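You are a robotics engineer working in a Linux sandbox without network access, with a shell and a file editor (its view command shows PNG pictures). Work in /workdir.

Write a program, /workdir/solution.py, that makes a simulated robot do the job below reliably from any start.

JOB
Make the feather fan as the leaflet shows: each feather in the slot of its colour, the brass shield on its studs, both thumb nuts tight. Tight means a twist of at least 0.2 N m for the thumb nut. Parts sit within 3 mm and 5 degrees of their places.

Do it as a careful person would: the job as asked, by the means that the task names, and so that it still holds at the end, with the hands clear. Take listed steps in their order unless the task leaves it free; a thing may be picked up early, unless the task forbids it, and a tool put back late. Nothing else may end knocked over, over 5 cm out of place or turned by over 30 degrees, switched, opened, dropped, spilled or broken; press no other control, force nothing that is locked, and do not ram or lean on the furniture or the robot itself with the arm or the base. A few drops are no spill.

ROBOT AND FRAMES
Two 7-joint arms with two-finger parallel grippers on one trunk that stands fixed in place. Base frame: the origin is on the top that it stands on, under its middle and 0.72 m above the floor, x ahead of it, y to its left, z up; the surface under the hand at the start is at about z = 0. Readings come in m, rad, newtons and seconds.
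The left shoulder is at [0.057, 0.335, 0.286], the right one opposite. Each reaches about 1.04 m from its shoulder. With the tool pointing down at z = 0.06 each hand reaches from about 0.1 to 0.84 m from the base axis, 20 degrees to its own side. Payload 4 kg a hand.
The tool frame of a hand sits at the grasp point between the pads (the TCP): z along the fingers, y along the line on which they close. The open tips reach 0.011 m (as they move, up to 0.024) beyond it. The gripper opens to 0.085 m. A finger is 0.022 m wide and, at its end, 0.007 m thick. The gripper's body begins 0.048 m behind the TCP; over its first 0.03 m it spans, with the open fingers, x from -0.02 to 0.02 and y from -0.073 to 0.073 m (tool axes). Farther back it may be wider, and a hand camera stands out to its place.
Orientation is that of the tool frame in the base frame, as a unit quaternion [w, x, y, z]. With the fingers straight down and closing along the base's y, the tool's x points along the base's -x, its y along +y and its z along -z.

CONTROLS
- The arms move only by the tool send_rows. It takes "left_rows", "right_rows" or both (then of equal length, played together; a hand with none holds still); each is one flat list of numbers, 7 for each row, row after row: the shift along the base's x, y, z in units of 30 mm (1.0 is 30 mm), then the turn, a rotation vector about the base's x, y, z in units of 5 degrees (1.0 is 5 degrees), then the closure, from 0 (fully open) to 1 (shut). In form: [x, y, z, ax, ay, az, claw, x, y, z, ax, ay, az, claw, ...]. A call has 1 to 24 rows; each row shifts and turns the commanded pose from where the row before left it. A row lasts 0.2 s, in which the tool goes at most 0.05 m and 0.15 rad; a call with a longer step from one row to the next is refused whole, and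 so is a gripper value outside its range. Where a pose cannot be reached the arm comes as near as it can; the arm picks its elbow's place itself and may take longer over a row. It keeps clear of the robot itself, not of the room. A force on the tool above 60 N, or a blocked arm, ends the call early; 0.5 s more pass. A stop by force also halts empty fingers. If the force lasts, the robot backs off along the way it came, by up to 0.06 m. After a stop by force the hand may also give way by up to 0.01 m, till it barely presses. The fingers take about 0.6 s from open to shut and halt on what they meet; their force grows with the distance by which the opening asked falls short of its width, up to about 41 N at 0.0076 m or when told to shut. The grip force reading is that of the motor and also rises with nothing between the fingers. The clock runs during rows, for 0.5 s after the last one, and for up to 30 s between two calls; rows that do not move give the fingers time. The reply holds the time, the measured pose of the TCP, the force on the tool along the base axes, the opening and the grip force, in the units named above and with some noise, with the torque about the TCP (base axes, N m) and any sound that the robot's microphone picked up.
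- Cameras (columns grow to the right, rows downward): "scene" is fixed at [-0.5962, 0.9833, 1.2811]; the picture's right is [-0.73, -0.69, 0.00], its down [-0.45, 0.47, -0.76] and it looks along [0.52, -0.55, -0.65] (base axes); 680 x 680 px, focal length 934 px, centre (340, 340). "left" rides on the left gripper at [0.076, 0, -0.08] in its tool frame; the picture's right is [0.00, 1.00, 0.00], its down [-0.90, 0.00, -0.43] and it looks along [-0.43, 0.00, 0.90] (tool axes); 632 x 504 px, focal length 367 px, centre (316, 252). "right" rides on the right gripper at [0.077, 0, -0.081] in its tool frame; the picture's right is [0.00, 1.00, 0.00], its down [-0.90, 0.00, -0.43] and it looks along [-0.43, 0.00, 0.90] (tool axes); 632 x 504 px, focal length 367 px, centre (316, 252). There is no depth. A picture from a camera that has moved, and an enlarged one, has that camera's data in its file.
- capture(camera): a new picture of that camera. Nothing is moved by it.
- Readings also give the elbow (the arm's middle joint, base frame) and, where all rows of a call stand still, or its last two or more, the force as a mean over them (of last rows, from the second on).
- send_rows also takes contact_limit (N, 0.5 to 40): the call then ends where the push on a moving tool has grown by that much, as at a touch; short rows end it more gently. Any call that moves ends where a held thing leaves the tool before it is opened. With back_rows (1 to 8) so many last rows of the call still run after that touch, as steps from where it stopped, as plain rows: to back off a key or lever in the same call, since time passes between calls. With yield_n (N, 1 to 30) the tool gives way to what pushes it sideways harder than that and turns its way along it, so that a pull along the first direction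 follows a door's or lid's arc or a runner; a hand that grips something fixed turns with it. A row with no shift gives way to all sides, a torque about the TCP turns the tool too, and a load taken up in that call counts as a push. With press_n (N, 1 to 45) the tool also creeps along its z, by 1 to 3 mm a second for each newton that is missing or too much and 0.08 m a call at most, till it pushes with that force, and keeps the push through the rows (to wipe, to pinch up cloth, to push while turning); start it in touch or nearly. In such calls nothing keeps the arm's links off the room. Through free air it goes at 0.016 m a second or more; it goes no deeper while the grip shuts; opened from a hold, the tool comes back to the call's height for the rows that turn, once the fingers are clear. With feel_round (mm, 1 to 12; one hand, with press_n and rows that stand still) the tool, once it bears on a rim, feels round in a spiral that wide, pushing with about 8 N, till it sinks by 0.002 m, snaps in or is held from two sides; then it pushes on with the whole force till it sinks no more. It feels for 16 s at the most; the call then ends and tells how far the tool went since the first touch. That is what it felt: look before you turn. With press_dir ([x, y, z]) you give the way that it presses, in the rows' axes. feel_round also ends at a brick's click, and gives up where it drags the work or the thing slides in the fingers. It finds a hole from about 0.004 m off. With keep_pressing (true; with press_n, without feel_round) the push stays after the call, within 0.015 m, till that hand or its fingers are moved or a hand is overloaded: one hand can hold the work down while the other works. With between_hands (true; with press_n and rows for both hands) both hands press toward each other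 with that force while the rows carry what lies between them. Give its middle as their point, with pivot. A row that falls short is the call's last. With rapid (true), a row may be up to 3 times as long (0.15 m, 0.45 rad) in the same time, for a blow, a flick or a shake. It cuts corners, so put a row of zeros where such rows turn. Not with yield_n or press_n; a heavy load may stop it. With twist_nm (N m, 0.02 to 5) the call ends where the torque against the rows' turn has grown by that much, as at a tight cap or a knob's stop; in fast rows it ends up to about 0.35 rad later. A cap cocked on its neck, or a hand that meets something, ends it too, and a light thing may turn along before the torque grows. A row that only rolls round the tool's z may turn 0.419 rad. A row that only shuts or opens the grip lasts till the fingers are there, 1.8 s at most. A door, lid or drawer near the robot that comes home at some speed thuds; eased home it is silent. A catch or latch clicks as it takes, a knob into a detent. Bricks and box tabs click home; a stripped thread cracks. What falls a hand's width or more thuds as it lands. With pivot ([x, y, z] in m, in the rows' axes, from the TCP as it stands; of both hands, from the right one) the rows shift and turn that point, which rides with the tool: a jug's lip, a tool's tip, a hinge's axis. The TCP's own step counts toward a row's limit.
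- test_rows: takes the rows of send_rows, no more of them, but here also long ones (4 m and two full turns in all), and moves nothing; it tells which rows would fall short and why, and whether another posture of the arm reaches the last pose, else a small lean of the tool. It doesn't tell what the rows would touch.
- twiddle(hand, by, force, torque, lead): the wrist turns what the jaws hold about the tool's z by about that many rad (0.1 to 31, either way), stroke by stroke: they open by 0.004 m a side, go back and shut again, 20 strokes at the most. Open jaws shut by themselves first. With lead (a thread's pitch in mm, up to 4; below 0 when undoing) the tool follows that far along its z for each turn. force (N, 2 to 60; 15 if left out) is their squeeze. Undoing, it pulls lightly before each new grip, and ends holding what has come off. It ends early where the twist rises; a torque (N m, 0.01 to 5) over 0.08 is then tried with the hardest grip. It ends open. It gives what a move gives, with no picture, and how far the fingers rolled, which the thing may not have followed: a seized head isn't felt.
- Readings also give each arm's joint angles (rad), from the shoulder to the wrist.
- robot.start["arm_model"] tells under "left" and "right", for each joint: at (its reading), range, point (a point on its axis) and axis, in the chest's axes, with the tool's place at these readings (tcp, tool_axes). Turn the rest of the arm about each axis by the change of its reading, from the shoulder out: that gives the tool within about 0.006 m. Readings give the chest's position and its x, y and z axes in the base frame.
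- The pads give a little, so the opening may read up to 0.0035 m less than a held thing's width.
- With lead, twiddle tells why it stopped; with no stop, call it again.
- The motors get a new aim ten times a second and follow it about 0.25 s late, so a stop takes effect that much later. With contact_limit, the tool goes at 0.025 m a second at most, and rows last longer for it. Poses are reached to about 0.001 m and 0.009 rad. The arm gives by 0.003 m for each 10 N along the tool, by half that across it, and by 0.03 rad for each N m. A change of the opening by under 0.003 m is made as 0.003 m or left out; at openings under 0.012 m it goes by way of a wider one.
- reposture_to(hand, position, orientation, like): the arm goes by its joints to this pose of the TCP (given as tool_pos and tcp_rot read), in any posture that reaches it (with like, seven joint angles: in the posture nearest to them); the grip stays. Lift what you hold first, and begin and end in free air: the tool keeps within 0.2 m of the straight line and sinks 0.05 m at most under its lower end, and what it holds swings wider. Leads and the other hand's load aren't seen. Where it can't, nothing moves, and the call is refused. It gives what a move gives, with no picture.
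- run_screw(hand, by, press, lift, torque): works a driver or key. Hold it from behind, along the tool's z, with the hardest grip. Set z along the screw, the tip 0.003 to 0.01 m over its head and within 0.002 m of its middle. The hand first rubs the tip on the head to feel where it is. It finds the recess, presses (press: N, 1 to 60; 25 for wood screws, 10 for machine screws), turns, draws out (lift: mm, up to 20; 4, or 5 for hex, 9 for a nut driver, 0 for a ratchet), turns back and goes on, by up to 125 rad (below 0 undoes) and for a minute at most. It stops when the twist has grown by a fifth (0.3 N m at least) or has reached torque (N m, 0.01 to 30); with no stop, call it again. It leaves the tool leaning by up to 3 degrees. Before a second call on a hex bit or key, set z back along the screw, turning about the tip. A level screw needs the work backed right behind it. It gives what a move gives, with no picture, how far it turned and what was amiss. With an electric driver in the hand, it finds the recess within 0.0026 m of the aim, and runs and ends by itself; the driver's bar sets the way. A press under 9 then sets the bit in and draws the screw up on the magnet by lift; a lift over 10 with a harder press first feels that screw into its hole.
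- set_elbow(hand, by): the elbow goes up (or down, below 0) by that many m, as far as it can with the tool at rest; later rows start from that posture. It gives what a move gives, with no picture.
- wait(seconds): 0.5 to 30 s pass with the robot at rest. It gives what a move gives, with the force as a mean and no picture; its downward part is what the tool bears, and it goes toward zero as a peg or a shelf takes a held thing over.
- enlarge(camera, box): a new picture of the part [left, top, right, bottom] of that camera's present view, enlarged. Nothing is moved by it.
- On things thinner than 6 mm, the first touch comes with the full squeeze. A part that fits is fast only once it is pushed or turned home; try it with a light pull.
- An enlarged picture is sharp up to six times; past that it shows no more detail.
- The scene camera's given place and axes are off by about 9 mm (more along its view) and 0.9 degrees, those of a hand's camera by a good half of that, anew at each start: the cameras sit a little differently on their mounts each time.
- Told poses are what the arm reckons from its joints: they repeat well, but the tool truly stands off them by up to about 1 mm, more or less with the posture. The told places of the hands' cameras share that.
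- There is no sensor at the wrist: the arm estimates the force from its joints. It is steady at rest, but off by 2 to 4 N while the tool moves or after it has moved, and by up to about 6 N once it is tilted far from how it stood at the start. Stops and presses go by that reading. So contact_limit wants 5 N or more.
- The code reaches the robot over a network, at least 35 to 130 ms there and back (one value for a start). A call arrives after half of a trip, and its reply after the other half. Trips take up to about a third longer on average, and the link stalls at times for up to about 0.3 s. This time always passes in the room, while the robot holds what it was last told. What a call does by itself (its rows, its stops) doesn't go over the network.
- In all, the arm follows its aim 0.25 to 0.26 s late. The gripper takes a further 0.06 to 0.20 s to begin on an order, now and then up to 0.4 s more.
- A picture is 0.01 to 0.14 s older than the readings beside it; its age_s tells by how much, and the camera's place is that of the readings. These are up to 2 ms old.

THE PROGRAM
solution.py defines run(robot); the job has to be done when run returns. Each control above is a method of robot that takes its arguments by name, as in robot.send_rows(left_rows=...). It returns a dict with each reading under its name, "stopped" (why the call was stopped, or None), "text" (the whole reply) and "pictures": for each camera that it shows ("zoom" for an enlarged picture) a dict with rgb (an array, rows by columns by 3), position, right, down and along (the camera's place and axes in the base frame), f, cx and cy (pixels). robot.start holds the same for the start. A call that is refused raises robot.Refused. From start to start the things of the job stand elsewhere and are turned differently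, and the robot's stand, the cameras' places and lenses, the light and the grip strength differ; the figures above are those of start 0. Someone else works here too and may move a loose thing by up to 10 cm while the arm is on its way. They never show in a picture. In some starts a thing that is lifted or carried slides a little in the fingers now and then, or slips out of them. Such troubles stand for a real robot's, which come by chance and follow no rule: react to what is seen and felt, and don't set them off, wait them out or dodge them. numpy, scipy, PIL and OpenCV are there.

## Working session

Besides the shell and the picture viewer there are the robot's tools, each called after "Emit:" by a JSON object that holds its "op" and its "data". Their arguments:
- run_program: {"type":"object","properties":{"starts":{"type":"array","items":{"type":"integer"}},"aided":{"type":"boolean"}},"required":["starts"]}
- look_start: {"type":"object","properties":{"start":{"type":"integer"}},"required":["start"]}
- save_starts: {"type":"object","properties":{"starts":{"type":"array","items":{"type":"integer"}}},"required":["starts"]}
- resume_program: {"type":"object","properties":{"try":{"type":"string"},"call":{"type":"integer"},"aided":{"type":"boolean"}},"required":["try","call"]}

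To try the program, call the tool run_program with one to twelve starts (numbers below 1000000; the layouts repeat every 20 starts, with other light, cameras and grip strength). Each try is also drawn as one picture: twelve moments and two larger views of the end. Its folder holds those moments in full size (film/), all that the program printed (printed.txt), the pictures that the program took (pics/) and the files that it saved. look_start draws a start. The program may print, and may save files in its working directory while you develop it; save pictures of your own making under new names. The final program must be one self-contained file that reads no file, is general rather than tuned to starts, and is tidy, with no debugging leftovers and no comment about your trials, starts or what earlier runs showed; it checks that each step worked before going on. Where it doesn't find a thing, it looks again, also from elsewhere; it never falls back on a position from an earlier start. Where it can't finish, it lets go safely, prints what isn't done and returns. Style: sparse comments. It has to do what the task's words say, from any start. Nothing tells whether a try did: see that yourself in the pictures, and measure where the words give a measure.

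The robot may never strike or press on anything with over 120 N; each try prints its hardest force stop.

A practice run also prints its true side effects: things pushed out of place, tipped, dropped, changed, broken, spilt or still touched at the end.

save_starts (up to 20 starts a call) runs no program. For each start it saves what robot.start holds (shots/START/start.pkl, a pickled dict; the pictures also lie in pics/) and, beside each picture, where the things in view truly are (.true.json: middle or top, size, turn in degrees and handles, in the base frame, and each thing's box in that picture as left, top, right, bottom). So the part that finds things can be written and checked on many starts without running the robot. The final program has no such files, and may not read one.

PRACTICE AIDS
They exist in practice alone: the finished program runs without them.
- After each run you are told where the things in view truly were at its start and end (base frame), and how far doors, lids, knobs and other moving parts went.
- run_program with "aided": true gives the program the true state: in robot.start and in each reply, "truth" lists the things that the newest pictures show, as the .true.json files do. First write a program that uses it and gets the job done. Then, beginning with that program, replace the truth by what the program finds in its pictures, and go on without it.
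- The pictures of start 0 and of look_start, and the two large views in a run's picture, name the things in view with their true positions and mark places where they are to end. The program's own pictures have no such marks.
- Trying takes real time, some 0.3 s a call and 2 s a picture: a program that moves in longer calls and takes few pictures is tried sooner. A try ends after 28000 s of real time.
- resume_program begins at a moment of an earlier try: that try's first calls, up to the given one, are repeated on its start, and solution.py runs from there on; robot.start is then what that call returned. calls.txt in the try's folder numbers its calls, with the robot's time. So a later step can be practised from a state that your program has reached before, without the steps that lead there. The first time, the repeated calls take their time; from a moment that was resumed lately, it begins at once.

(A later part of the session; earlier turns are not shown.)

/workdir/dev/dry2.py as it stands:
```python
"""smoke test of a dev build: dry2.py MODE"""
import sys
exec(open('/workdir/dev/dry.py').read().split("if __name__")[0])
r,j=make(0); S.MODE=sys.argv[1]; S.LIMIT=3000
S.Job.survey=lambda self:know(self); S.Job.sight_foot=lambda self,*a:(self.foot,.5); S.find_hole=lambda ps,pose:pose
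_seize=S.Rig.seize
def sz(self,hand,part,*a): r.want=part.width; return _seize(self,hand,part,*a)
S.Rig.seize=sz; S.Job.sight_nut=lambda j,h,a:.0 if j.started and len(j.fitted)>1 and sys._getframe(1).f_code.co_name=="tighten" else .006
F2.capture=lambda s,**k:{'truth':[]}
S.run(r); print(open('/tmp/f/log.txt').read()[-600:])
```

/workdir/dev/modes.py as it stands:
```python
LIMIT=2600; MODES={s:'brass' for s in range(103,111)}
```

```bash
cd /workdir/dev && ls && cat build.sh && grep -n "across_view" *.py && sed -n '/def sight_socket/,/^    def [a-z_]*(self/p' j1.py | head -120
```

```text
att.py
ba.py
base.py
base2.py
build.sh
c1.py
c10.py
c11.py
c12.py
c13.py
c14.py
c15.py
c16.py
c17.py
c18.py
c19.py
c2.py
c20.py
c21.py
c22.py
c23.py
c24.py
c25.py
c26.py
c27.py
c28.py
c29.py
c3.py
c30.py
c31.py
c32.py
c32b.py
c33.py
c34.py
c35.py
c36.py
c37.py
c38.py
c39.py
c4.py
c40.py
c41.py
c42.py
c43.py
c44.py
c45.py
c46.py
c47.py
c48.py
c49.py
c5.py
c50.py
c51.py
c52.py
c53.py
c54.py
c55.py
c56.py
c57.py
c58.py
c59.py
c6.py
c60.py
c61.py
c62.py
c63.py
c64.py
c65.py
c66.py
c67.py
c68.py
c69.py
c7.py
c70.py
c71.py
c72.py
c73.py
c74.py
c75.py
c76.py
c77.py
c78.py
c79.py
c8.py
c80.py
c81.py
c82.py
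c83.py
c84.py
c85.py
c86.py
c87.py
c88.py
c89.py
c9.py
c90.py
c91.py
c92.py
c93.py
c94.py
cal2.pkl
ctl.py
d0.py
dry.py
dry2.py
e19.py
e20.py
e21.py
e22.py
e24.py
e30.py
e31.py
ed.py
fake.py
j0.py
j1.py
k1.py
kin.py
lg.py
log.py
m2.py
meas.py
mm.py
modes.py
mont.py
mounts.pkl
old
post.pkl
r2.py
r3.py
r4.py
reach.py
rect.py
s1.py
s2.py
sh.py
sm.sh
st.py
start.py
t1.py
t2.py
t3.py
t4.py
t5.py
t6.py
u0.py
v1.py
v2.py
w1.py
x0.py
x1.py
x2.py
x3.py
x4.py
x5.py
#!/bin/sh
# build.sh [extra dev files]: without arguments gives the final program
cd /workdir/dev; cat k1.py w1.py v1.py v2.py j0.py j1.py "$@" > /workdir/solution.py; python -m pyflakes /workdir/solution.py 2>/dev/null; python -c "import ast;ast.parse(open('/workdir/solution.py').read())"; wc -l /workdir/solution.py
j1.py:332:                across_view = np.r_[ring(.003), ring(.006, n=12)] @ picture.pose[:3, :3].T
j1.py:333:                foot, seen = best_of([(foot, seen)] + [fit(shift(*way) @ self.foot) for way in across_view])
    def sight_socket(self, hand, colour, socket):
        picture = self.look(hand, socket.pose[:3, 3], .11)
        picture.hide(FEATHERS[colour].look, self.held(hand))
        if socket.colour:
            fit = lambda foot: align([picture], ARCH_MARKS, foot, (1, 1, .6, 0, 0, 0))
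            foot, seen = best_of([fit(self.foot), fit(align([picture], DOTS, self.foot, (3, 3, 1, 0, 0, 0))[0])])
            if seen < .22:
                across_view = np.r_[ring(.003), ring(.006, n=12)] @ picture.pose[:3, :3].T
                foot, seen = best_of([(foot, seen)] + [fit(shift(*way) @ self.foot) for way in across_view])
            seat = foot @ inv(self.foot) @ socket.pose
        else:
            seat, seen = align([picture], HOLE_MARKS, find_hole([picture], socket.pose), (.6, .6, .5, 0, 0, 0))
        if seen < .15:
            raise Mishap('the slot is not where it was')
        return seat

    def recover(self, colour):
```

```bash
cd /workdir/dev && grep -n "def ring" -A8 k1.py v1.py v2.py w1.py | head -30; ./build.sh log.py start.py modes.py e24.py; time python dry2.py natural 2>&1 | tail -5; grep -c "MISHAP\|Traceback" /tmp/f/log.txt; ./build.sh
```

```text
v1.py:57:def ring(radius, z=0., n=8):
v1.py-58-    return lathe((radius, z))[::24 // n]
v1.py-59-
v1.py-60-
v1.py-61-def box(xs, ys, zs):
v1.py-62-    return np.array(list(product(xs, ys, zs)))
v1.py-63-
v1.py-64-
v1.py-65-def mark(T, points, paint):
1931 /workdir/solution.py
1063.8 END 16 blue unseen
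1063.8 END 32 yellow unseen
1063.8 END []
1063.8 real 55

0
1767 /workdir/solution.py
real	0m55.519s
user	0m55.179s
sys	0m0.332s
```

```bash
cd /workdir && cp solution.py dev/old/solution_032.py && md5sum solution.py
```

```text
f584029f414c5d3df5368d831d299013  solution.py
```

Emit:
{"op": "run_program", "data": {"starts": [212,213,214,215,216,217,218,219,220,221,222,223]}}

```text
start 212: the program ran to its end; ended at 1262 s after 567 calls; force stops 0; side effects: none; picture: runs/032_start212/film.png
truly, at the start (base frame, m): marble fan foot middle [0.31, 0.085, 0.045], turned -90.0 degrees; red feather middle [0.3, 0.389, 0.098], turned -90.0 degrees; green feather middle [0.38, 0.419, 0.098], turned -90.0 degrees; brown feather middle [0.3, 0.265, 0.098], turned -90.0 degrees; brown feather middle [0.38, 0.295, 0.098], turned -90.0 degrees; green feather middle [0.38, 0.357, 0.098], turned -90.0 degrees; red feather middle [0.3, 0.327, 0.098], turned -90.0 degrees; yellow feather middle [0.38, -0.265, 0.076], turned -90.0 degrees; blue feather middle [0.3, -0.235, 0.076], turned -90.0 degrees; white feather middle [0.38, -0.327, 0.076], turned -90.0 degrees; blue feather middle [0.3, -0.359, 0.076], turned -90.0 degrees; yellow feather middle [0.3, -0.297, 0.076], turned -90.0 degrees; brass shield middle [0.215, -0.29, 0.044], turned -90.0 degrees; thumb nut middle [0.215, 0.34, 0.016], turned -90.0 degrees; feather board middle [0.33, 0.0, 0.016], turned -90.0 degrees; feather fan leaflet middle [0.595, -0.3, 0.133], turned -90.0 degrees
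truly, at the end (base frame, m): marble fan foot middle [0.31, 0.084, 0.045], turned -90.0 degrees; red feather middle [0.359, -0.01, 0.111], turned -90.0 degrees; green feather middle [0.359, 0.146, 0.132], turned -90.0 degrees; brown feather middle [0.357, 0.108, 0.144], turned -90.0 degrees; brown feather middle [0.359, 0.06, 0.144], turned -90.0 degrees; green feather middle [0.359, 0.023, 0.132], turned -90.0 degrees; red feather middle [0.357, 0.178, 0.111], turned -90.0 degrees; yellow feather middle [0.328, 0.15, 0.104], turned -90.0 degrees; blue feather middle [0.329, 0.12, 0.119], turned -90.0 degrees; white feather middle [0.332, 0.084, 0.124], turned -90.0 degrees; blue feather middle [0.329, 0.049, 0.119], turned -90.0 degrees; yellow feather middle [0.33, 0.019, 0.104], turned -90.0 degrees; brass shield middle [0.284, 0.084, 0.057], turned -90.0 degrees; thumb nut middle [0.272, 0.016, 0.04], turned -88.0 degrees; thumb nut middle [0.272, 0.152, 0.04], turned -129.0 degrees; blue duster middle [0.587, 0.42, 0.018], its own corners [[0.578, 0.432, 0.001], [0.553, 0.339, 0.001], [0.671, 0.402, 0.001], [0.605, 0.533, 0.001]], 28% lying open
The fan is finished.

start 213: the program ran to its end; ended at 1411 s after 619 calls; force stops 0; side effects: none; picture: runs/032_start213/film.png
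truly, at the start (base frame, m): marble fan foot middle [0.31, 0.085, 0.045], turned -90.0 degrees; red feather middle [0.3, 0.389, 0.098], turned -90.0 degrees; green feather middle [0.38, 0.419, 0.098], turned -90.0 degrees; brown feather middle [0.3, 0.265, 0.098], turned -90.0 degrees; brown feather middle [0.38, 0.295, 0.098], turned -90.0 degrees; green feather middle [0.38, 0.357, 0.098], turned -90.0 degrees; red feather middle [0.3, 0.327, 0.098], turned -90.0 degrees; yellow feather middle [0.38, -0.265, 0.076], turned -90.0 degrees; blue feather middle [0.3, -0.235, 0.076], turned -90.0 degrees; white feather middle [0.38, -0.327, 0.076], turned -90.0 degrees; blue feather middle [0.3, -0.359, 0.076], turned -90.0 degrees; yellow feather middle [0.3, -0.297, 0.076], turned -90.0 degrees; brass shield middle [0.215, -0.29, 0.044], turned -90.0 degrees; thumb nut middle [0.215, 0.27, 0.016], turned -90.0 degrees; thumb nut middle [0.215, 0.34, 0.016], turned -90.0 degrees; feather fan leaflet middle [0.595, -0.3, 0.133], turned -90.0 degrees
truly, at the end (base frame, m): marble fan foot middle [0.31, 0.084, 0.045], turned -90.0 degrees; red feather middle [0.36, -0.01, 0.111], turned -90.0 degrees; green feather middle [0.359, 0.022, 0.132], turned 90.0 degrees; brown feather middle [0.358, 0.06, 0.144], turned -90.0 degrees; green feather middle [0.359, 0.145, 0.132], turned -90.0 degrees; red feather middle [0.357, 0.178, 0.111], turned -90.0 degrees; yellow feather middle [0.329, 0.149, 0.104], turned -90.0 degrees; blue feather middle [0.329, 0.119, 0.119], turned -90.0 degrees; white feather middle [0.329, 0.084, 0.124], turned -90.0 degrees; blue feather middle [0.33, 0.048, 0.119], turned -90.0 degrees; yellow feather middle [0.33, 0.018, 0.104],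 turned -90.0 degrees; brass shield middle [0.284, 0.083, 0.057], turned -90.0 degrees; thumb nut middle [0.272, 0.016, 0.04], turned -89.0 degrees; thumb nut middle [0.272, 0.152, 0.04], turned -127.0 degrees; blue duster middle [0.587, 0.42, 0.018], its own corners [[0.578, 0.432, 0.001], [0.553, 0.339, 0.001], [0.671, 0.401, 0.001], [0.606, 0.533, 0.001]], 28% lying open; feather fan leaflet middle [0.595, -0.3, 0.133], turned -90.0 degrees
the green feather slipped in the left hand
The fan is finished.

start 214: the program ran to its end; ended at 1180 s after 532 calls; force stops 0; side effects: none; picture: runs/032_start214/film.png
truly, at the start (base frame, m): marble fan foot middle [0.31, 0.085, 0.045], turned -90.0 degrees; red feather middle [0.3, 0.389, 0.098], turned -90.0 degrees; green feather middle [0.38, 0.419, 0.098], turned -90.0 degrees; brown feather middle [0.3, 0.265, 0.098], turned -90.0 degrees; brown feather middle [0.38, 0.295, 0.098], turned -90.0 degrees; green feather middle [0.38, 0.357, 0.098], turned -90.0 degrees; red feather middle [0.3, 0.327, 0.098], turned -90.0 degrees; yellow feather middle [0.38, -0.265, 0.076], turned -90.0 degrees; blue feather middle [0.3, -0.235, 0.076], turned -90.0 degrees; white feather middle [0.38, -0.327, 0.076], turned -90.0 degrees; blue feather middle [0.3, -0.359, 0.076], turned -90.0 degrees; yellow feather middle [0.3, -0.297, 0.076], turned -90.0 degrees; brass shield middle [0.215, -0.29, 0.044], turned -90.0 degrees; thumb nut middle [0.215, 0.27, 0.016], turned -90.0 degrees; thumb nut middle [0.215, 0.34, 0.016], turned -90.0 degrees; blue duster middle [0.587, 0.42, 0.018], its own corners [[0.578, 0.432, 0.001], [0.553, 0.339, 0.001], [0.671, 0.401, 0.001], [0.606, 0.533, 0.001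]], 28% lying open
truly, at the end (base frame, m): marble fan foot middle [0.31, 0.086, 0.045], turned -90.0 degrees; red feather middle [0.358, -0.008, 0.111], turned -90.0 degrees; green feather middle [0.359, 0.147, 0.132], turned -90.0 degrees; brown feather middle [0.359, 0.11, 0.144], turned -90.0 degrees; brown feather middle [0.358, 0.061, 0.144], turned -90.0 degrees; green feather middle [0.355, 0.024, 0.132], turned -90.0 degrees; red feather middle [0.356, 0.179, 0.111], turned -90.0 degrees; yellow feather middle [0.33, 0.151, 0.104], turned -90.0 degrees; blue feather middle [0.329, 0.05, 0.119], turned -90.0 degrees; white feather middle [0.332, 0.085, 0.124], turned -90.0 degrees; blue feather middle [0.329, 0.121, 0.119], turned -90.0 degrees; yellow feather middle [0.328, 0.02, 0.104], turned -90.0 degrees; brass shield middle [0.284, 0.086, 0.057], turned -90.0 degrees; thumb nut middle [0.272, 0.018, 0.04], turned -81.0 degrees; thumb nut middle [0.272, 0.154, 0.04], turned -121.0 degrees; blue duster middle [0.587, 0.42, 0.018], its own corners [[0.578, 0.432, 0.001], [0.553, 0.339, 0.001], [0.671, 0.401, 0.001], [0.606, 0.533, 0.001]], 28% lying open
The fan is finished.

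start 215: the program ran to its end; ended at 1302 s after 588 calls; force stops 0; side effects: none; picture: runs/032_start215/film.png
truly, at the start (base frame, m): marble fan foot middle [0.31, 0.085, 0.045], turned -90.0 degrees; red feather middle [0.3, 0.389, 0.098], turned -90.0 degrees; green feather middle [0.38, 0.419, 0.098], turned -90.0 degrees; brown feather middle [0.3, 0.265, 0.098], turned -90.0 degrees; brown feather middle [0.38, 0.295, 0.098], turned -90.0 degrees; green feather middle [0.38, 0.357, 0.098], turned -90.0 degrees; red feather middle [0.3, 0.327, 0.098], turned -90.0 degrees; yellow feather middle [0.38, -0.265, 0.076], turned -90.0 degrees; blue feather middle [0.3, -0.235, 0.076], turned -90.0 degrees; white feather middle [0.38, -0.327, 0.076], turned -90.0 degrees; blue feather middle [0.3, -0.359, 0.076], turned -90.0 degrees; yellow feather middle [0.3, -0.297, 0.076], turned -90.0 degrees; brass shield middle [0.215, -0.29, 0.044], turned -90.0 degrees; thumb nut middle [0.215, 0.27, 0.016], turned -90.0 degrees; thumb nut middle [0.215, 0.34, 0.016], turned -90.0 degrees; blue duster middle [0.587, 0.42, 0.018], its own corners [[0.578, 0.432, 0.001], [0.553, 0.339, 0.001], [0.671, 0.402, 0.001], [0.605, 0.533, 0.001]], 28% lying open
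truly, at the end (base frame, m): marble fan foot middle [0.309, 0.086, 0.045], turned -90.0 degrees; red feather middle [0.359, -0.008, 0.111], turned -90.0 degrees; green feather middle [0.359, 0.147, 0.132], turned -90.0 degrees; brown feather middle [0.357, 0.11, 0.144], turned -90.0 degrees; brown feather middle [0.359, 0.062, 0.144], turned -90.0 degrees; green feather middle [0.358, 0.025, 0.132], turned -90.0 degrees; red feather middle [0.357, 0.18, 0.111], turned -90.0 degrees; yellow feather middle [0.328, 0.151, 0.104], turned -90.0 degrees; blue feather middle [0.328, 0.122, 0.119], turned -90.0 degrees; white feather middle [0.331, 0.086, 0.124], turned -90.0 degrees; blue feather middle [0.331, 0.05, 0.119], turned -90.0 degrees; yellow feather middle [0.33, 0.021, 0.104], turned -90.0 degrees; brass shield middle [0.282, 0.087, 0.057], turned -90.0 degrees; thumb nut middle [0.271, 0.018, 0.04], turned -54.0 degrees; thumb nut middle [0.271, 0.154, 0.04], turned -52.0 degrees; blue duster middle [0.587, 0.42, 0.018], its own corners [[0.578, 0.432, 0.001], [0.553, 0.339, 0.001], [0.671, 0.402, 0.001], [0.605, 0.533, 0.001]], 28% lying open
The fan is finished.

start 216: the program ran to its end; ended at 1327 s after 576 calls; force stops 0; side effects: none; picture: runs/032_start216/film.png
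truly, at the start (base frame, m): marble fan foot middle [0.31, 0.085, 0.045], turned -90.0 degrees; red feather middle [0.3, 0.389, 0.098], turned -90.0 degrees; green feather middle [0.38, 0.419, 0.098], turned -90.0 degrees; brown feather middle [0.3, 0.265, 0.098], turned -90.0 degrees; brown feather middle [0.38, 0.295, 0.098], turned -90.0 degrees; green feather middle [0.38, 0.357, 0.098], turned -90.0 degrees; red feather middle [0.3, 0.327, 0.098], turned -90.0 degrees; yellow feather middle [0.38, -0.265, 0.076], turned -90.0 degrees; blue feather middle [0.3, -0.235, 0.076], turned -90.0 degrees; white feather middle [0.38, -0.327, 0.076], turned -90.0 degrees; blue feather middle [0.3, -0.359, 0.076], turned -90.0 degrees; yellow feather middle [0.3, -0.297, 0.076], turned -90.0 degrees; brass shield middle [0.215, -0.29, 0.044], turned -90.0 degrees; thumb nut middle [0.215, 0.27, 0.016], turned -90.0 degrees; thumb nut middle [0.215, 0.34, 0.016], turned -90.0 degrees; feather fan leaflet middle [0.595, -0.3, 0.133], turned -90.0 degrees
truly, at the end (base frame, m): marble fan foot middle [0.309, 0.088, 0.045], turned -90.0 degrees; red feather middle [0.358, -0.007, 0.111], turned -90.0 degrees; green feather middle [0.359, 0.149, 0.132], turned -90.0 degrees; brown feather middle [0.354, 0.111, 0.144], turned -90.0 degrees; brown feather middle [0.358, 0.063, 0.144], turned -90.0 degrees; green feather middle [0.358, 0.026, 0.132], turned -90.0 degrees; red feather middle [0.359, 0.181, 0.111], turned -90.0 degrees; yellow feather middle [0.329, 0.153, 0.104], turned -90.0 degrees; blue feather middle [0.331, 0.052, 0.119], turned -90.0 degrees; white feather middle [0.331, 0.087, 0.124], turned -90.0 degrees; blue feather middle [0.328, 0.123, 0.119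], turned -90.0 degrees; yellow feather middle [0.329, 0.022, 0.104], turned -90.0 degrees; brass shield middle [0.283, 0.088, 0.057], turned -91.0 degrees; thumb nut middle [0.271, 0.02, 0.04], turned -83.0 degrees; thumb nut middle [0.272, 0.156, 0.04], turned -53.0 degrees; blue duster middle [0.587, 0.42, 0.018], its own corners [[0.578, 0.432, 0.001], [0.553, 0.339, 0.001], [0.671, 0.402, 0.001], [0.605, 0.533, 0.001]], 28% lying open
The fan is finished.

start 217: the program ran to its end; ended at 1367 s after 621 calls; force stops 0; side effects: none; picture: runs/032_start217/film.png
truly, at the start (base frame, m): marble fan foot middle [0.31, 0.085, 0.045], turned -90.0 degrees; red feather middle [0.3, 0.389, 0.098], turned -90.0 degrees; green feather middle [0.38, 0.419, 0.098], turned -90.0 degrees; brown feather middle [0.3, 0.265, 0.098], turned -90.0 degrees; brown feather middle [0.38, 0.295, 0.098], turned -90.0 degrees; green feather middle [0.38, 0.357, 0.098], turned -90.0 degrees; red feather middle [0.3, 0.327, 0.098], turned -90.0 degrees; yellow feather middle [0.38, -0.265, 0.076], turned -90.0 degrees; blue feather middle [0.3, -0.235, 0.076], turned -90.0 degrees; white feather middle [0.38, -0.327, 0.076], turned -90.0 degrees; blue feather middle [0.3, -0.359, 0.076], turned -90.0 degrees; yellow feather middle [0.3, -0.297, 0.076], turned -90.0 degrees; brass shield middle [0.215, -0.29, 0.044], turned -90.0 degrees; thumb nut middle [0.215, 0.27, 0.016], turned -90.0 degrees; thumb nut middle [0.215, 0.34, 0.016], turned -90.0 degrees; blue duster middle [0.587, 0.42, 0.018], its own corners [[0.578, 0.432, 0.001], [0.553, 0.339, 0.001], [0.671, 0.401, 0.001], [0.606, 0.533, 0.001]], 28% lying open
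truly, at the end (base frame, m): marble fan foot middle [0.31, 0.086, 0.045], turned -90.0 degrees; red feather middle [0.358, -0.008, 0.111], turned -90.0 degrees; green feather middle [0.358, 0.025, 0.132], turned -90.0 degrees; brown feather middle [0.358, 0.11, 0.144], turned -90.0 degrees; brown feather middle [0.356, 0.062, 0.144], turned -90.0 degrees; green feather middle [0.36, 0.147, 0.132], turned -90.0 degrees; red feather middle [0.355, 0.18, 0.111], turned -90.0 degrees; yellow feather middle [0.329, 0.152, 0.104], turned -90.0 degrees; blue feather middle [0.331, 0.122, 0.119], turned -90.0 degrees; white feather middle [0.332, 0.086, 0.124], turned -90.0 degrees; blue feather middle [0.329, 0.051, 0.119], turned -90.0 degrees; yellow feather middle [0.329, 0.021, 0.104], turned -90.0 degrees; brass shield middle [0.284, 0.087, 0.057], turned -90.0 degrees; thumb nut middle [0.272, 0.154, 0.04], turned -82.0 degrees; thumb nut middle [0.271, 0.018, 0.04], turned -119.0 degrees; blue duster middle [0.587, 0.42, 0.018], its own corners [[0.578, 0.432, 0.001], [0.553, 0.339, 0.001], [0.671, 0.401, 0.001], [0.606, 0.533, 0.001]], 28% lying open
The fan is finished.

start 218: the program ran to its end; ended at 1423 s after 596 calls; force stops 0; side effects: none; picture: runs/032_start218/film.png
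truly, at the start (base frame, m): marble fan foot middle [0.31, 0.085, 0.045], turned -90.0 degrees; red feather middle [0.3, 0.389, 0.098], turned -90.0 degrees; green feather middle [0.38, 0.419, 0.098], turned -90.0 degrees; brown feather middle [0.3, 0.265, 0.098], turned -90.0 degrees; brown feather middle [0.38, 0.295, 0.098], turned -90.0 degrees; green feather middle [0.38, 0.357, 0.098], turned -90.0 degrees; red feather middle [0.3, 0.327, 0.098], turned -90.0 degrees; yellow feather middle [0.38, -0.265, 0.076], turned -90.0 degrees; blue feather middle [0.3, -0.235, 0.076], turned -90.0 degrees; white feather middle [0.38, -0.327, 0.076], turned -90.0 degrees; blue feather middle [0.3, -0.359, 0.076], turned -90.0 degrees; yellow feather middle [0.3, -0.297, 0.076], turned -90.0 degrees; brass shield middle [0.215, -0.29, 0.044], turned -90.0 degrees; thumb nut middle [0.215, 0.27, 0.016], turned -90.0 degrees; thumb nut middle [0.215, 0.34, 0.016], turned -90.0 degrees; feather fan leaflet middle [0.595, -0.3, 0.133], turned -90.0 degrees
truly, at the end (base frame, m): marble fan foot middle [0.309, 0.087, 0.045], turned -90.0 degrees; red feather middle [0.359, -0.007, 0.111], turned -90.0 degrees; green feather middle [0.357, 0.148, 0.132], turned -90.0 degrees; brown feather middle [0.358, 0.111, 0.144], turned -90.0 degrees; brown feather middle [0.358, 0.062, 0.144], turned -90.0 degrees; green feather middle [0.358, 0.025, 0.132], turned -90.0 degrees; red feather middle [0.358, 0.18, 0.111], turned -90.0 degrees; yellow feather middle [0.327, 0.152, 0.104], turned -90.0 degrees; blue feather middle [0.33, 0.051, 0.119], turned -90.0 degrees; white feather middle [0.329, 0.09, 0.124], turned -90.0 degrees; blue feather middle [0.33, 0.122, 0.119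], turned -90.0 degrees; yellow feather middle [0.329, 0.021, 0.104], turned -90.0 degrees; brass shield middle [0.284, 0.088, 0.057], turned -90.0 degrees; thumb nut middle [0.271, 0.155, 0.04], turned -88.0 degrees; thumb nut middle [0.271, 0.019, 0.04], turned -126.0 degrees; blue duster middle [0.587, 0.42, 0.018], its own corners [[0.578, 0.432, 0.001], [0.553, 0.339, 0.001], [0.671, 0.402, 0.001], [0.605, 0.533, 0.001]], 28% lying open
the green feather slipped in the left hand
The fan is finished.

start 219: the program ran to its end; ended at 1261 s after 565 calls; force stops 0; side effects: none; picture: runs/032_start219/film.png
truly, at the start (base frame, m): marble fan foot middle [0.31, 0.085, 0.045], turned -90.0 degrees; red feather middle [0.3, 0.389, 0.098], turned -90.0 degrees; green feather middle [0.38, 0.419, 0.098], turned -90.0 degrees; brown feather middle [0.3, 0.265, 0.098], turned -90.0 degrees; brown feather middle [0.38, 0.295, 0.098], turned -90.0 degrees; green feather middle [0.38, 0.357, 0.098], turned -90.0 degrees; red feather middle [0.3, 0.327, 0.098], turned -90.0 degrees; yellow feather middle [0.38, -0.265, 0.076], turned -90.0 degrees; blue feather middle [0.3, -0.235, 0.076], turned -90.0 degrees; white feather middle [0.38, -0.327, 0.076], turned -90.0 degrees; blue feather middle [0.3, -0.359, 0.076], turned -90.0 degrees; yellow feather middle [0.3, -0.297, 0.076], turned -90.0 degrees; brass shield middle [0.215, -0.29, 0.044], turned -90.0 degrees; thumb nut middle [0.215, 0.27, 0.016], turned -90.0 degrees; thumb nut middle [0.215, 0.34, 0.016], turned -90.0 degrees; feather fan leaflet middle [0.595, -0.3, 0.133], turned -90.0 degrees
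truly, at the end (base frame, m): marble fan foot middle [0.31, 0.085, 0.045], turned -90.0 degrees; red feather middle [0.359, -0.009, 0.111], turned -90.0 degrees; green feather middle [0.358, 0.146, 0.132], turned -90.0 degrees; brown feather middle [0.359, 0.109, 0.144], turned -90.0 degrees; brown feather middle [0.359, 0.061, 0.144], turned -90.0 degrees; green feather middle [0.359, 0.024, 0.132], turned -90.0 degrees; red feather middle [0.359, 0.179, 0.111], turned -90.0 degrees; yellow feather middle [0.329, 0.15, 0.104], turned -90.0 degrees; blue feather middle [0.329, 0.121, 0.119], turned -90.0 degrees; white feather middle [0.329, 0.088, 0.124], turned -90.0 degrees; blue feather middle [0.332, 0.05, 0.119], turned -90.0 degrees; yellow feather middle [0.33, 0.02, 0.104], turned -90.0 degrees; brass shield middle [0.285, 0.086, 0.057], turned -90.0 degrees; thumb nut middle [0.272, 0.017, 0.04], turned -85.0 degrees; thumb nut middle [0.272, 0.153, 0.04], turned -124.0 degrees; blue duster middle [0.587, 0.42, 0.018], its own corners [[0.578, 0.432, 0.001], [0.553, 0.339, 0.001], [0.671, 0.402, 0.001], [0.605, 0.533, 0.001]], 28% lying open
The fan is finished.

start 220: the program ran to its end; ended at 1394 s after 605 calls; force stops 0; side effects: none; picture: runs/032_start220/film.png
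truly, at the start (base frame, m): marble fan foot middle [0.31, 0.085, 0.045], turned -90.0 degrees; red feather middle [0.3, 0.389, 0.098], turned -90.0 degrees; green feather middle [0.38, 0.419, 0.098], turned -90.0 degrees; brown feather middle [0.3, 0.265, 0.098], turned -90.0 degrees; brown feather middle [0.38, 0.295, 0.098], turned -90.0 degrees; green feather middle [0.38, 0.357, 0.098], turned -90.0 degrees; red feather middle [0.3, 0.327, 0.098], turned -90.0 degrees; yellow feather middle [0.38, -0.265, 0.076], turned -90.0 degrees; blue feather middle [0.3, -0.235, 0.076], turned -90.0 degrees; white feather middle [0.38, -0.327, 0.076], turned -90.0 degrees; blue feather middle [0.3, -0.359, 0.076], turned -90.0 degrees; yellow feather middle [0.3, -0.297, 0.076], turned -90.0 degrees; brass shield middle [0.215, -0.29, 0.044], turned -90.0 degrees; thumb nut middle [0.215, 0.27, 0.016], turned -90.0 degrees; thumb nut middle [0.215, 0.34, 0.016], turned -90.0 degrees; feather fan leaflet middle [0.602, -0.293, 0.133], turned -90.0 degrees
truly, at the end (base frame, m): marble fan foot middle [0.31, 0.086, 0.045], turned -90.0 degrees; red feather middle [0.36, -0.008, 0.111], turned -90.0 degrees; green feather middle [0.363, 0.147, 0.132], turned -90.0 degrees; brown feather middle [0.359, 0.11, 0.144], turned -90.0 degrees; brown feather middle [0.362, 0.062, 0.144], turned -90.0 degrees; green feather middle [0.358, 0.025, 0.132], turned -90.0 degrees; red feather middle [0.361, 0.18, 0.111], turned -90.0 degrees; yellow feather middle [0.329, 0.021, 0.104], turned -90.0 degrees; blue feather middle [0.329, 0.051, 0.119], turned -90.0 degrees; white feather middle [0.328, 0.086, 0.124], turned -90.0 degrees; blue feather middle [0.329, 0.122, 0.119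], turned -90.0 degrees; yellow feather middle [0.329, 0.152, 0.104], turned -90.0 degrees; brass shield middle [0.285, 0.087, 0.057], turned -90.0 degrees; thumb nut middle [0.272, 0.154, 0.04], turned -47.0 degrees; thumb nut middle [0.272, 0.018, 0.04], turned -119.0 degrees; blue duster middle [0.587, 0.42, 0.018], its own corners [[0.578, 0.432, 0.001], [0.553, 0.339, 0.001], [0.671, 0.401, 0.001], [0.606, 0.533, 0.001]], 28% lying open
The fan is finished.

start 221: the program ran to its end; ended at 1403 s after 602 calls; force stops 0; side effects: none; picture: runs/032_start221/film.png
truly, at the start (base frame, m): marble fan foot middle [0.31, 0.085, 0.045], turned -90.0 degrees; red feather middle [0.3, 0.389, 0.098], turned -90.0 degrees; green feather middle [0.38, 0.419, 0.098], turned -90.0 degrees; brown feather middle [0.3, 0.265, 0.098], turned -90.0 degrees; brown feather middle [0.38, 0.295, 0.098], turned -90.0 degrees; green feather middle [0.38, 0.357, 0.098], turned -90.0 degrees; red feather middle [0.3, 0.327, 0.098], turned -90.0 degrees; yellow feather middle [0.38, -0.265, 0.076], turned -90.0 degrees; blue feather middle [0.3, -0.235, 0.076], turned -90.0 degrees; white feather middle [0.38, -0.327, 0.076], turned -90.0 degrees; blue feather middle [0.3, -0.359, 0.076], turned -90.0 degrees; yellow feather middle [0.3, -0.297, 0.076], turned -90.0 degrees; brass shield middle [0.215, -0.29, 0.044], turned -90.0 degrees; thumb nut middle [0.215, 0.27, 0.016], turned -90.0 degrees; thumb nut middle [0.215, 0.34, 0.016], turned -90.0 degrees; feather fan leaflet middle [0.606, -0.312, 0.133], turned -90.0 degrees
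truly, at the end (base frame, m): marble fan foot middle [0.309, 0.086, 0.045], turned -90.0 degrees; red feather middle [0.359, -0.008, 0.111], turned -90.0 degrees; green feather middle [0.36, 0.147, 0.132], turned -90.0 degrees; brown feather middle [0.356, 0.11, 0.144], turned -90.0 degrees; brown feather middle [0.358, 0.062, 0.144], turned -90.0 degrees; green feather middle [0.358, 0.025, 0.132], turned -90.0 degrees; red feather middle [0.36, 0.18, 0.111], turned -90.0 degrees; yellow feather middle [0.33, 0.151, 0.104], turned -90.0 degrees; blue feather middle [0.331, 0.122, 0.119], turned -90.0 degrees; white feather middle [0.328, 0.086, 0.124], turned -90.0 degrees; blue feather middle [0.327, 0.05, 0.119], turned -90.0 degrees; yellow feather middle [0.33, 0.021, 0.104], turned -90.0 degrees; brass shield middle [0.283, 0.086, 0.057], turned -90.0 degrees; thumb nut middle [0.271, 0.018, 0.04], turned -77.0 degrees; thumb nut middle [0.271, 0.154, 0.04], turned -46.0 degrees; blue duster middle [0.587, 0.42, 0.018], its own corners [[0.578, 0.432, 0.001], [0.553, 0.339, 0.001], [0.671, 0.401, 0.001], [0.606, 0.533, 0.001]], 28% lying open
The fan is finished.

start 222: the program ran to its end; ended at 1657 s after 719 calls; force stops 0; side effects: none; picture: runs/032_start222/film.png
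truly, at the start (base frame, m): marble fan foot middle [0.31, 0.085, 0.045], turned -90.0 degrees; red feather middle [0.3, 0.389, 0.098], turned -90.0 degrees; green feather middle [0.38, 0.419, 0.098], turned -90.0 degrees; brown feather middle [0.3, 0.265, 0.098], turned -90.0 degrees; brown feather middle [0.38, 0.295, 0.098], turned -90.0 degrees; green feather middle [0.38, 0.357, 0.098], turned -90.0 degrees; red feather middle [0.3, 0.327, 0.098], turned -90.0 degrees; yellow feather middle [0.38, -0.265, 0.076], turned -90.0 degrees; blue feather middle [0.3, -0.235, 0.076], turned -90.0 degrees; white feather middle [0.38, -0.327, 0.076], turned -90.0 degrees; blue feather middle [0.3, -0.359, 0.076], turned -90.0 degrees; yellow feather middle [0.3, -0.297, 0.076], turned -90.0 degrees; brass shield middle [0.215, -0.29, 0.044], turned -90.0 degrees; thumb nut middle [0.215, 0.27, 0.016], turned -90.0 degrees; thumb nut middle [0.215, 0.34, 0.016], turned -90.0 degrees; feather fan leaflet middle [0.606, -0.282, 0.133], turned -90.0 degrees
truly, at the end (base frame, m): marble fan foot middle [0.301, 0.095, 0.045], turned -91.0 degrees; red feather middle [0.348, 0.0, 0.111], turned -91.0 degrees; green feather middle [0.352, 0.155, 0.132], turned -91.0 degrees; brown feather middle [0.347, 0.118, 0.144], turned -91.0 degrees; brown feather middle [0.35, 0.07, 0.144], turned -91.0 degrees; green feather middle [0.347, 0.033, 0.132], turned -91.0 degrees; red feather middle [0.352, 0.188, 0.111], turned -91.0 degrees; yellow feather middle [0.322, 0.16, 0.104], turned -91.0 degrees; blue feather middle [0.321, 0.13, 0.119], turned -91.0 degrees; white feather middle [0.322, 0.098, 0.124], turned 89.0 degrees; blue feather middle [0.322, 0.059, 0.119],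 turned -91.0 degrees; yellow feather middle [0.319, 0.029, 0.104], turned -91.0 degrees; brass shield middle [0.276, 0.095, 0.057], turned -91.0 degrees; thumb nut middle [0.262, 0.028, 0.04], turned -93.0 degrees; thumb nut middle [0.265, 0.164, 0.04], turned -146.0 degrees; blue duster middle [0.587, 0.42, 0.018], its own corners [[0.578, 0.432, 0.001], [0.553, 0.339, 0.001], [0.671, 0.401, 0.001], [0.606, 0.533, 0.001]], 28% lying open
the slot is not where it was
The fan is finished.

start 223: the program ran to its end; ended at 1378 s after 631 calls; force stops 0; side effects: none; picture: runs/032_start223/film.png
truly, at the start (base frame, m): marble fan foot middle [0.31, 0.085, 0.045], turned -90.0 degrees; red feather middle [0.3, 0.389, 0.098], turned -90.0 degrees; green feather middle [0.38, 0.419, 0.098], turned -90.0 degrees; brown feather middle [0.3, 0.265, 0.098], turned -90.0 degrees; brown feather middle [0.38, 0.295, 0.098], turned -90.0 degrees; green feather middle [0.38, 0.357, 0.098], turned -90.0 degrees; red feather middle [0.3, 0.327, 0.098], turned -90.0 degrees; yellow feather middle [0.38, -0.265, 0.076], turned -90.0 degrees; blue feather middle [0.3, -0.235, 0.076], turned -90.0 degrees; white feather middle [0.38, -0.327, 0.076], turned -90.0 degrees; blue feather middle [0.3, -0.359, 0.076], turned -90.0 degrees; yellow feather middle [0.3, -0.297, 0.076], turned -90.0 degrees; thumb nut middle [0.215, 0.27, 0.016], turned -90.0 degrees; thumb nut middle [0.215, 0.34, 0.016], turned -90.0 degrees; feather fan leaflet middle [0.602, -0.313, 0.133], turned -91.0 degrees; feather board middle [0.33, 0.0, 0.016], turned -90.0 degrees
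truly, at the end (base frame, m): marble fan foot middle [0.31, 0.085, 0.045], turned -90.0 degrees; red feather middle [0.359, -0.009, 0.111], turned -90.0 degrees; green feather middle [0.359, 0.146, 0.132], turned -90.0 degrees; brown feather middle [0.357, 0.109, 0.144], turned -90.0 degrees; brown feather middle [0.358, 0.061, 0.144], turned -90.0 degrees; green feather middle [0.359, 0.024, 0.132], turned -90.0 degrees; red feather middle [0.357, 0.179, 0.111], turned -90.0 degrees; yellow feather middle [0.329, 0.15, 0.104], turned -90.0 degrees; blue feather middle [0.332, 0.121, 0.119], turned -90.0 degrees; white feather middle [0.331, 0.088, 0.124], turned -90.0 degrees; blue feather middle [0.33, 0.049, 0.119], turned -90.0 degrees; yellow feather middle [0.33, 0.02, 0.104], turned -90.0 degrees; brass shield middle [0.284, 0.085, 0.057], turned -90.0 degrees; thumb nut middle [0.272, 0.017, 0.04], turned -87.0 degrees; thumb nut middle [0.272, 0.153, 0.04], turned -85.0 degrees; feather fan leaflet middle [0.602, -0.313, 0.133], turned -91.0 degrees
the white feather slipped in the left hand
The fan is finished.
```

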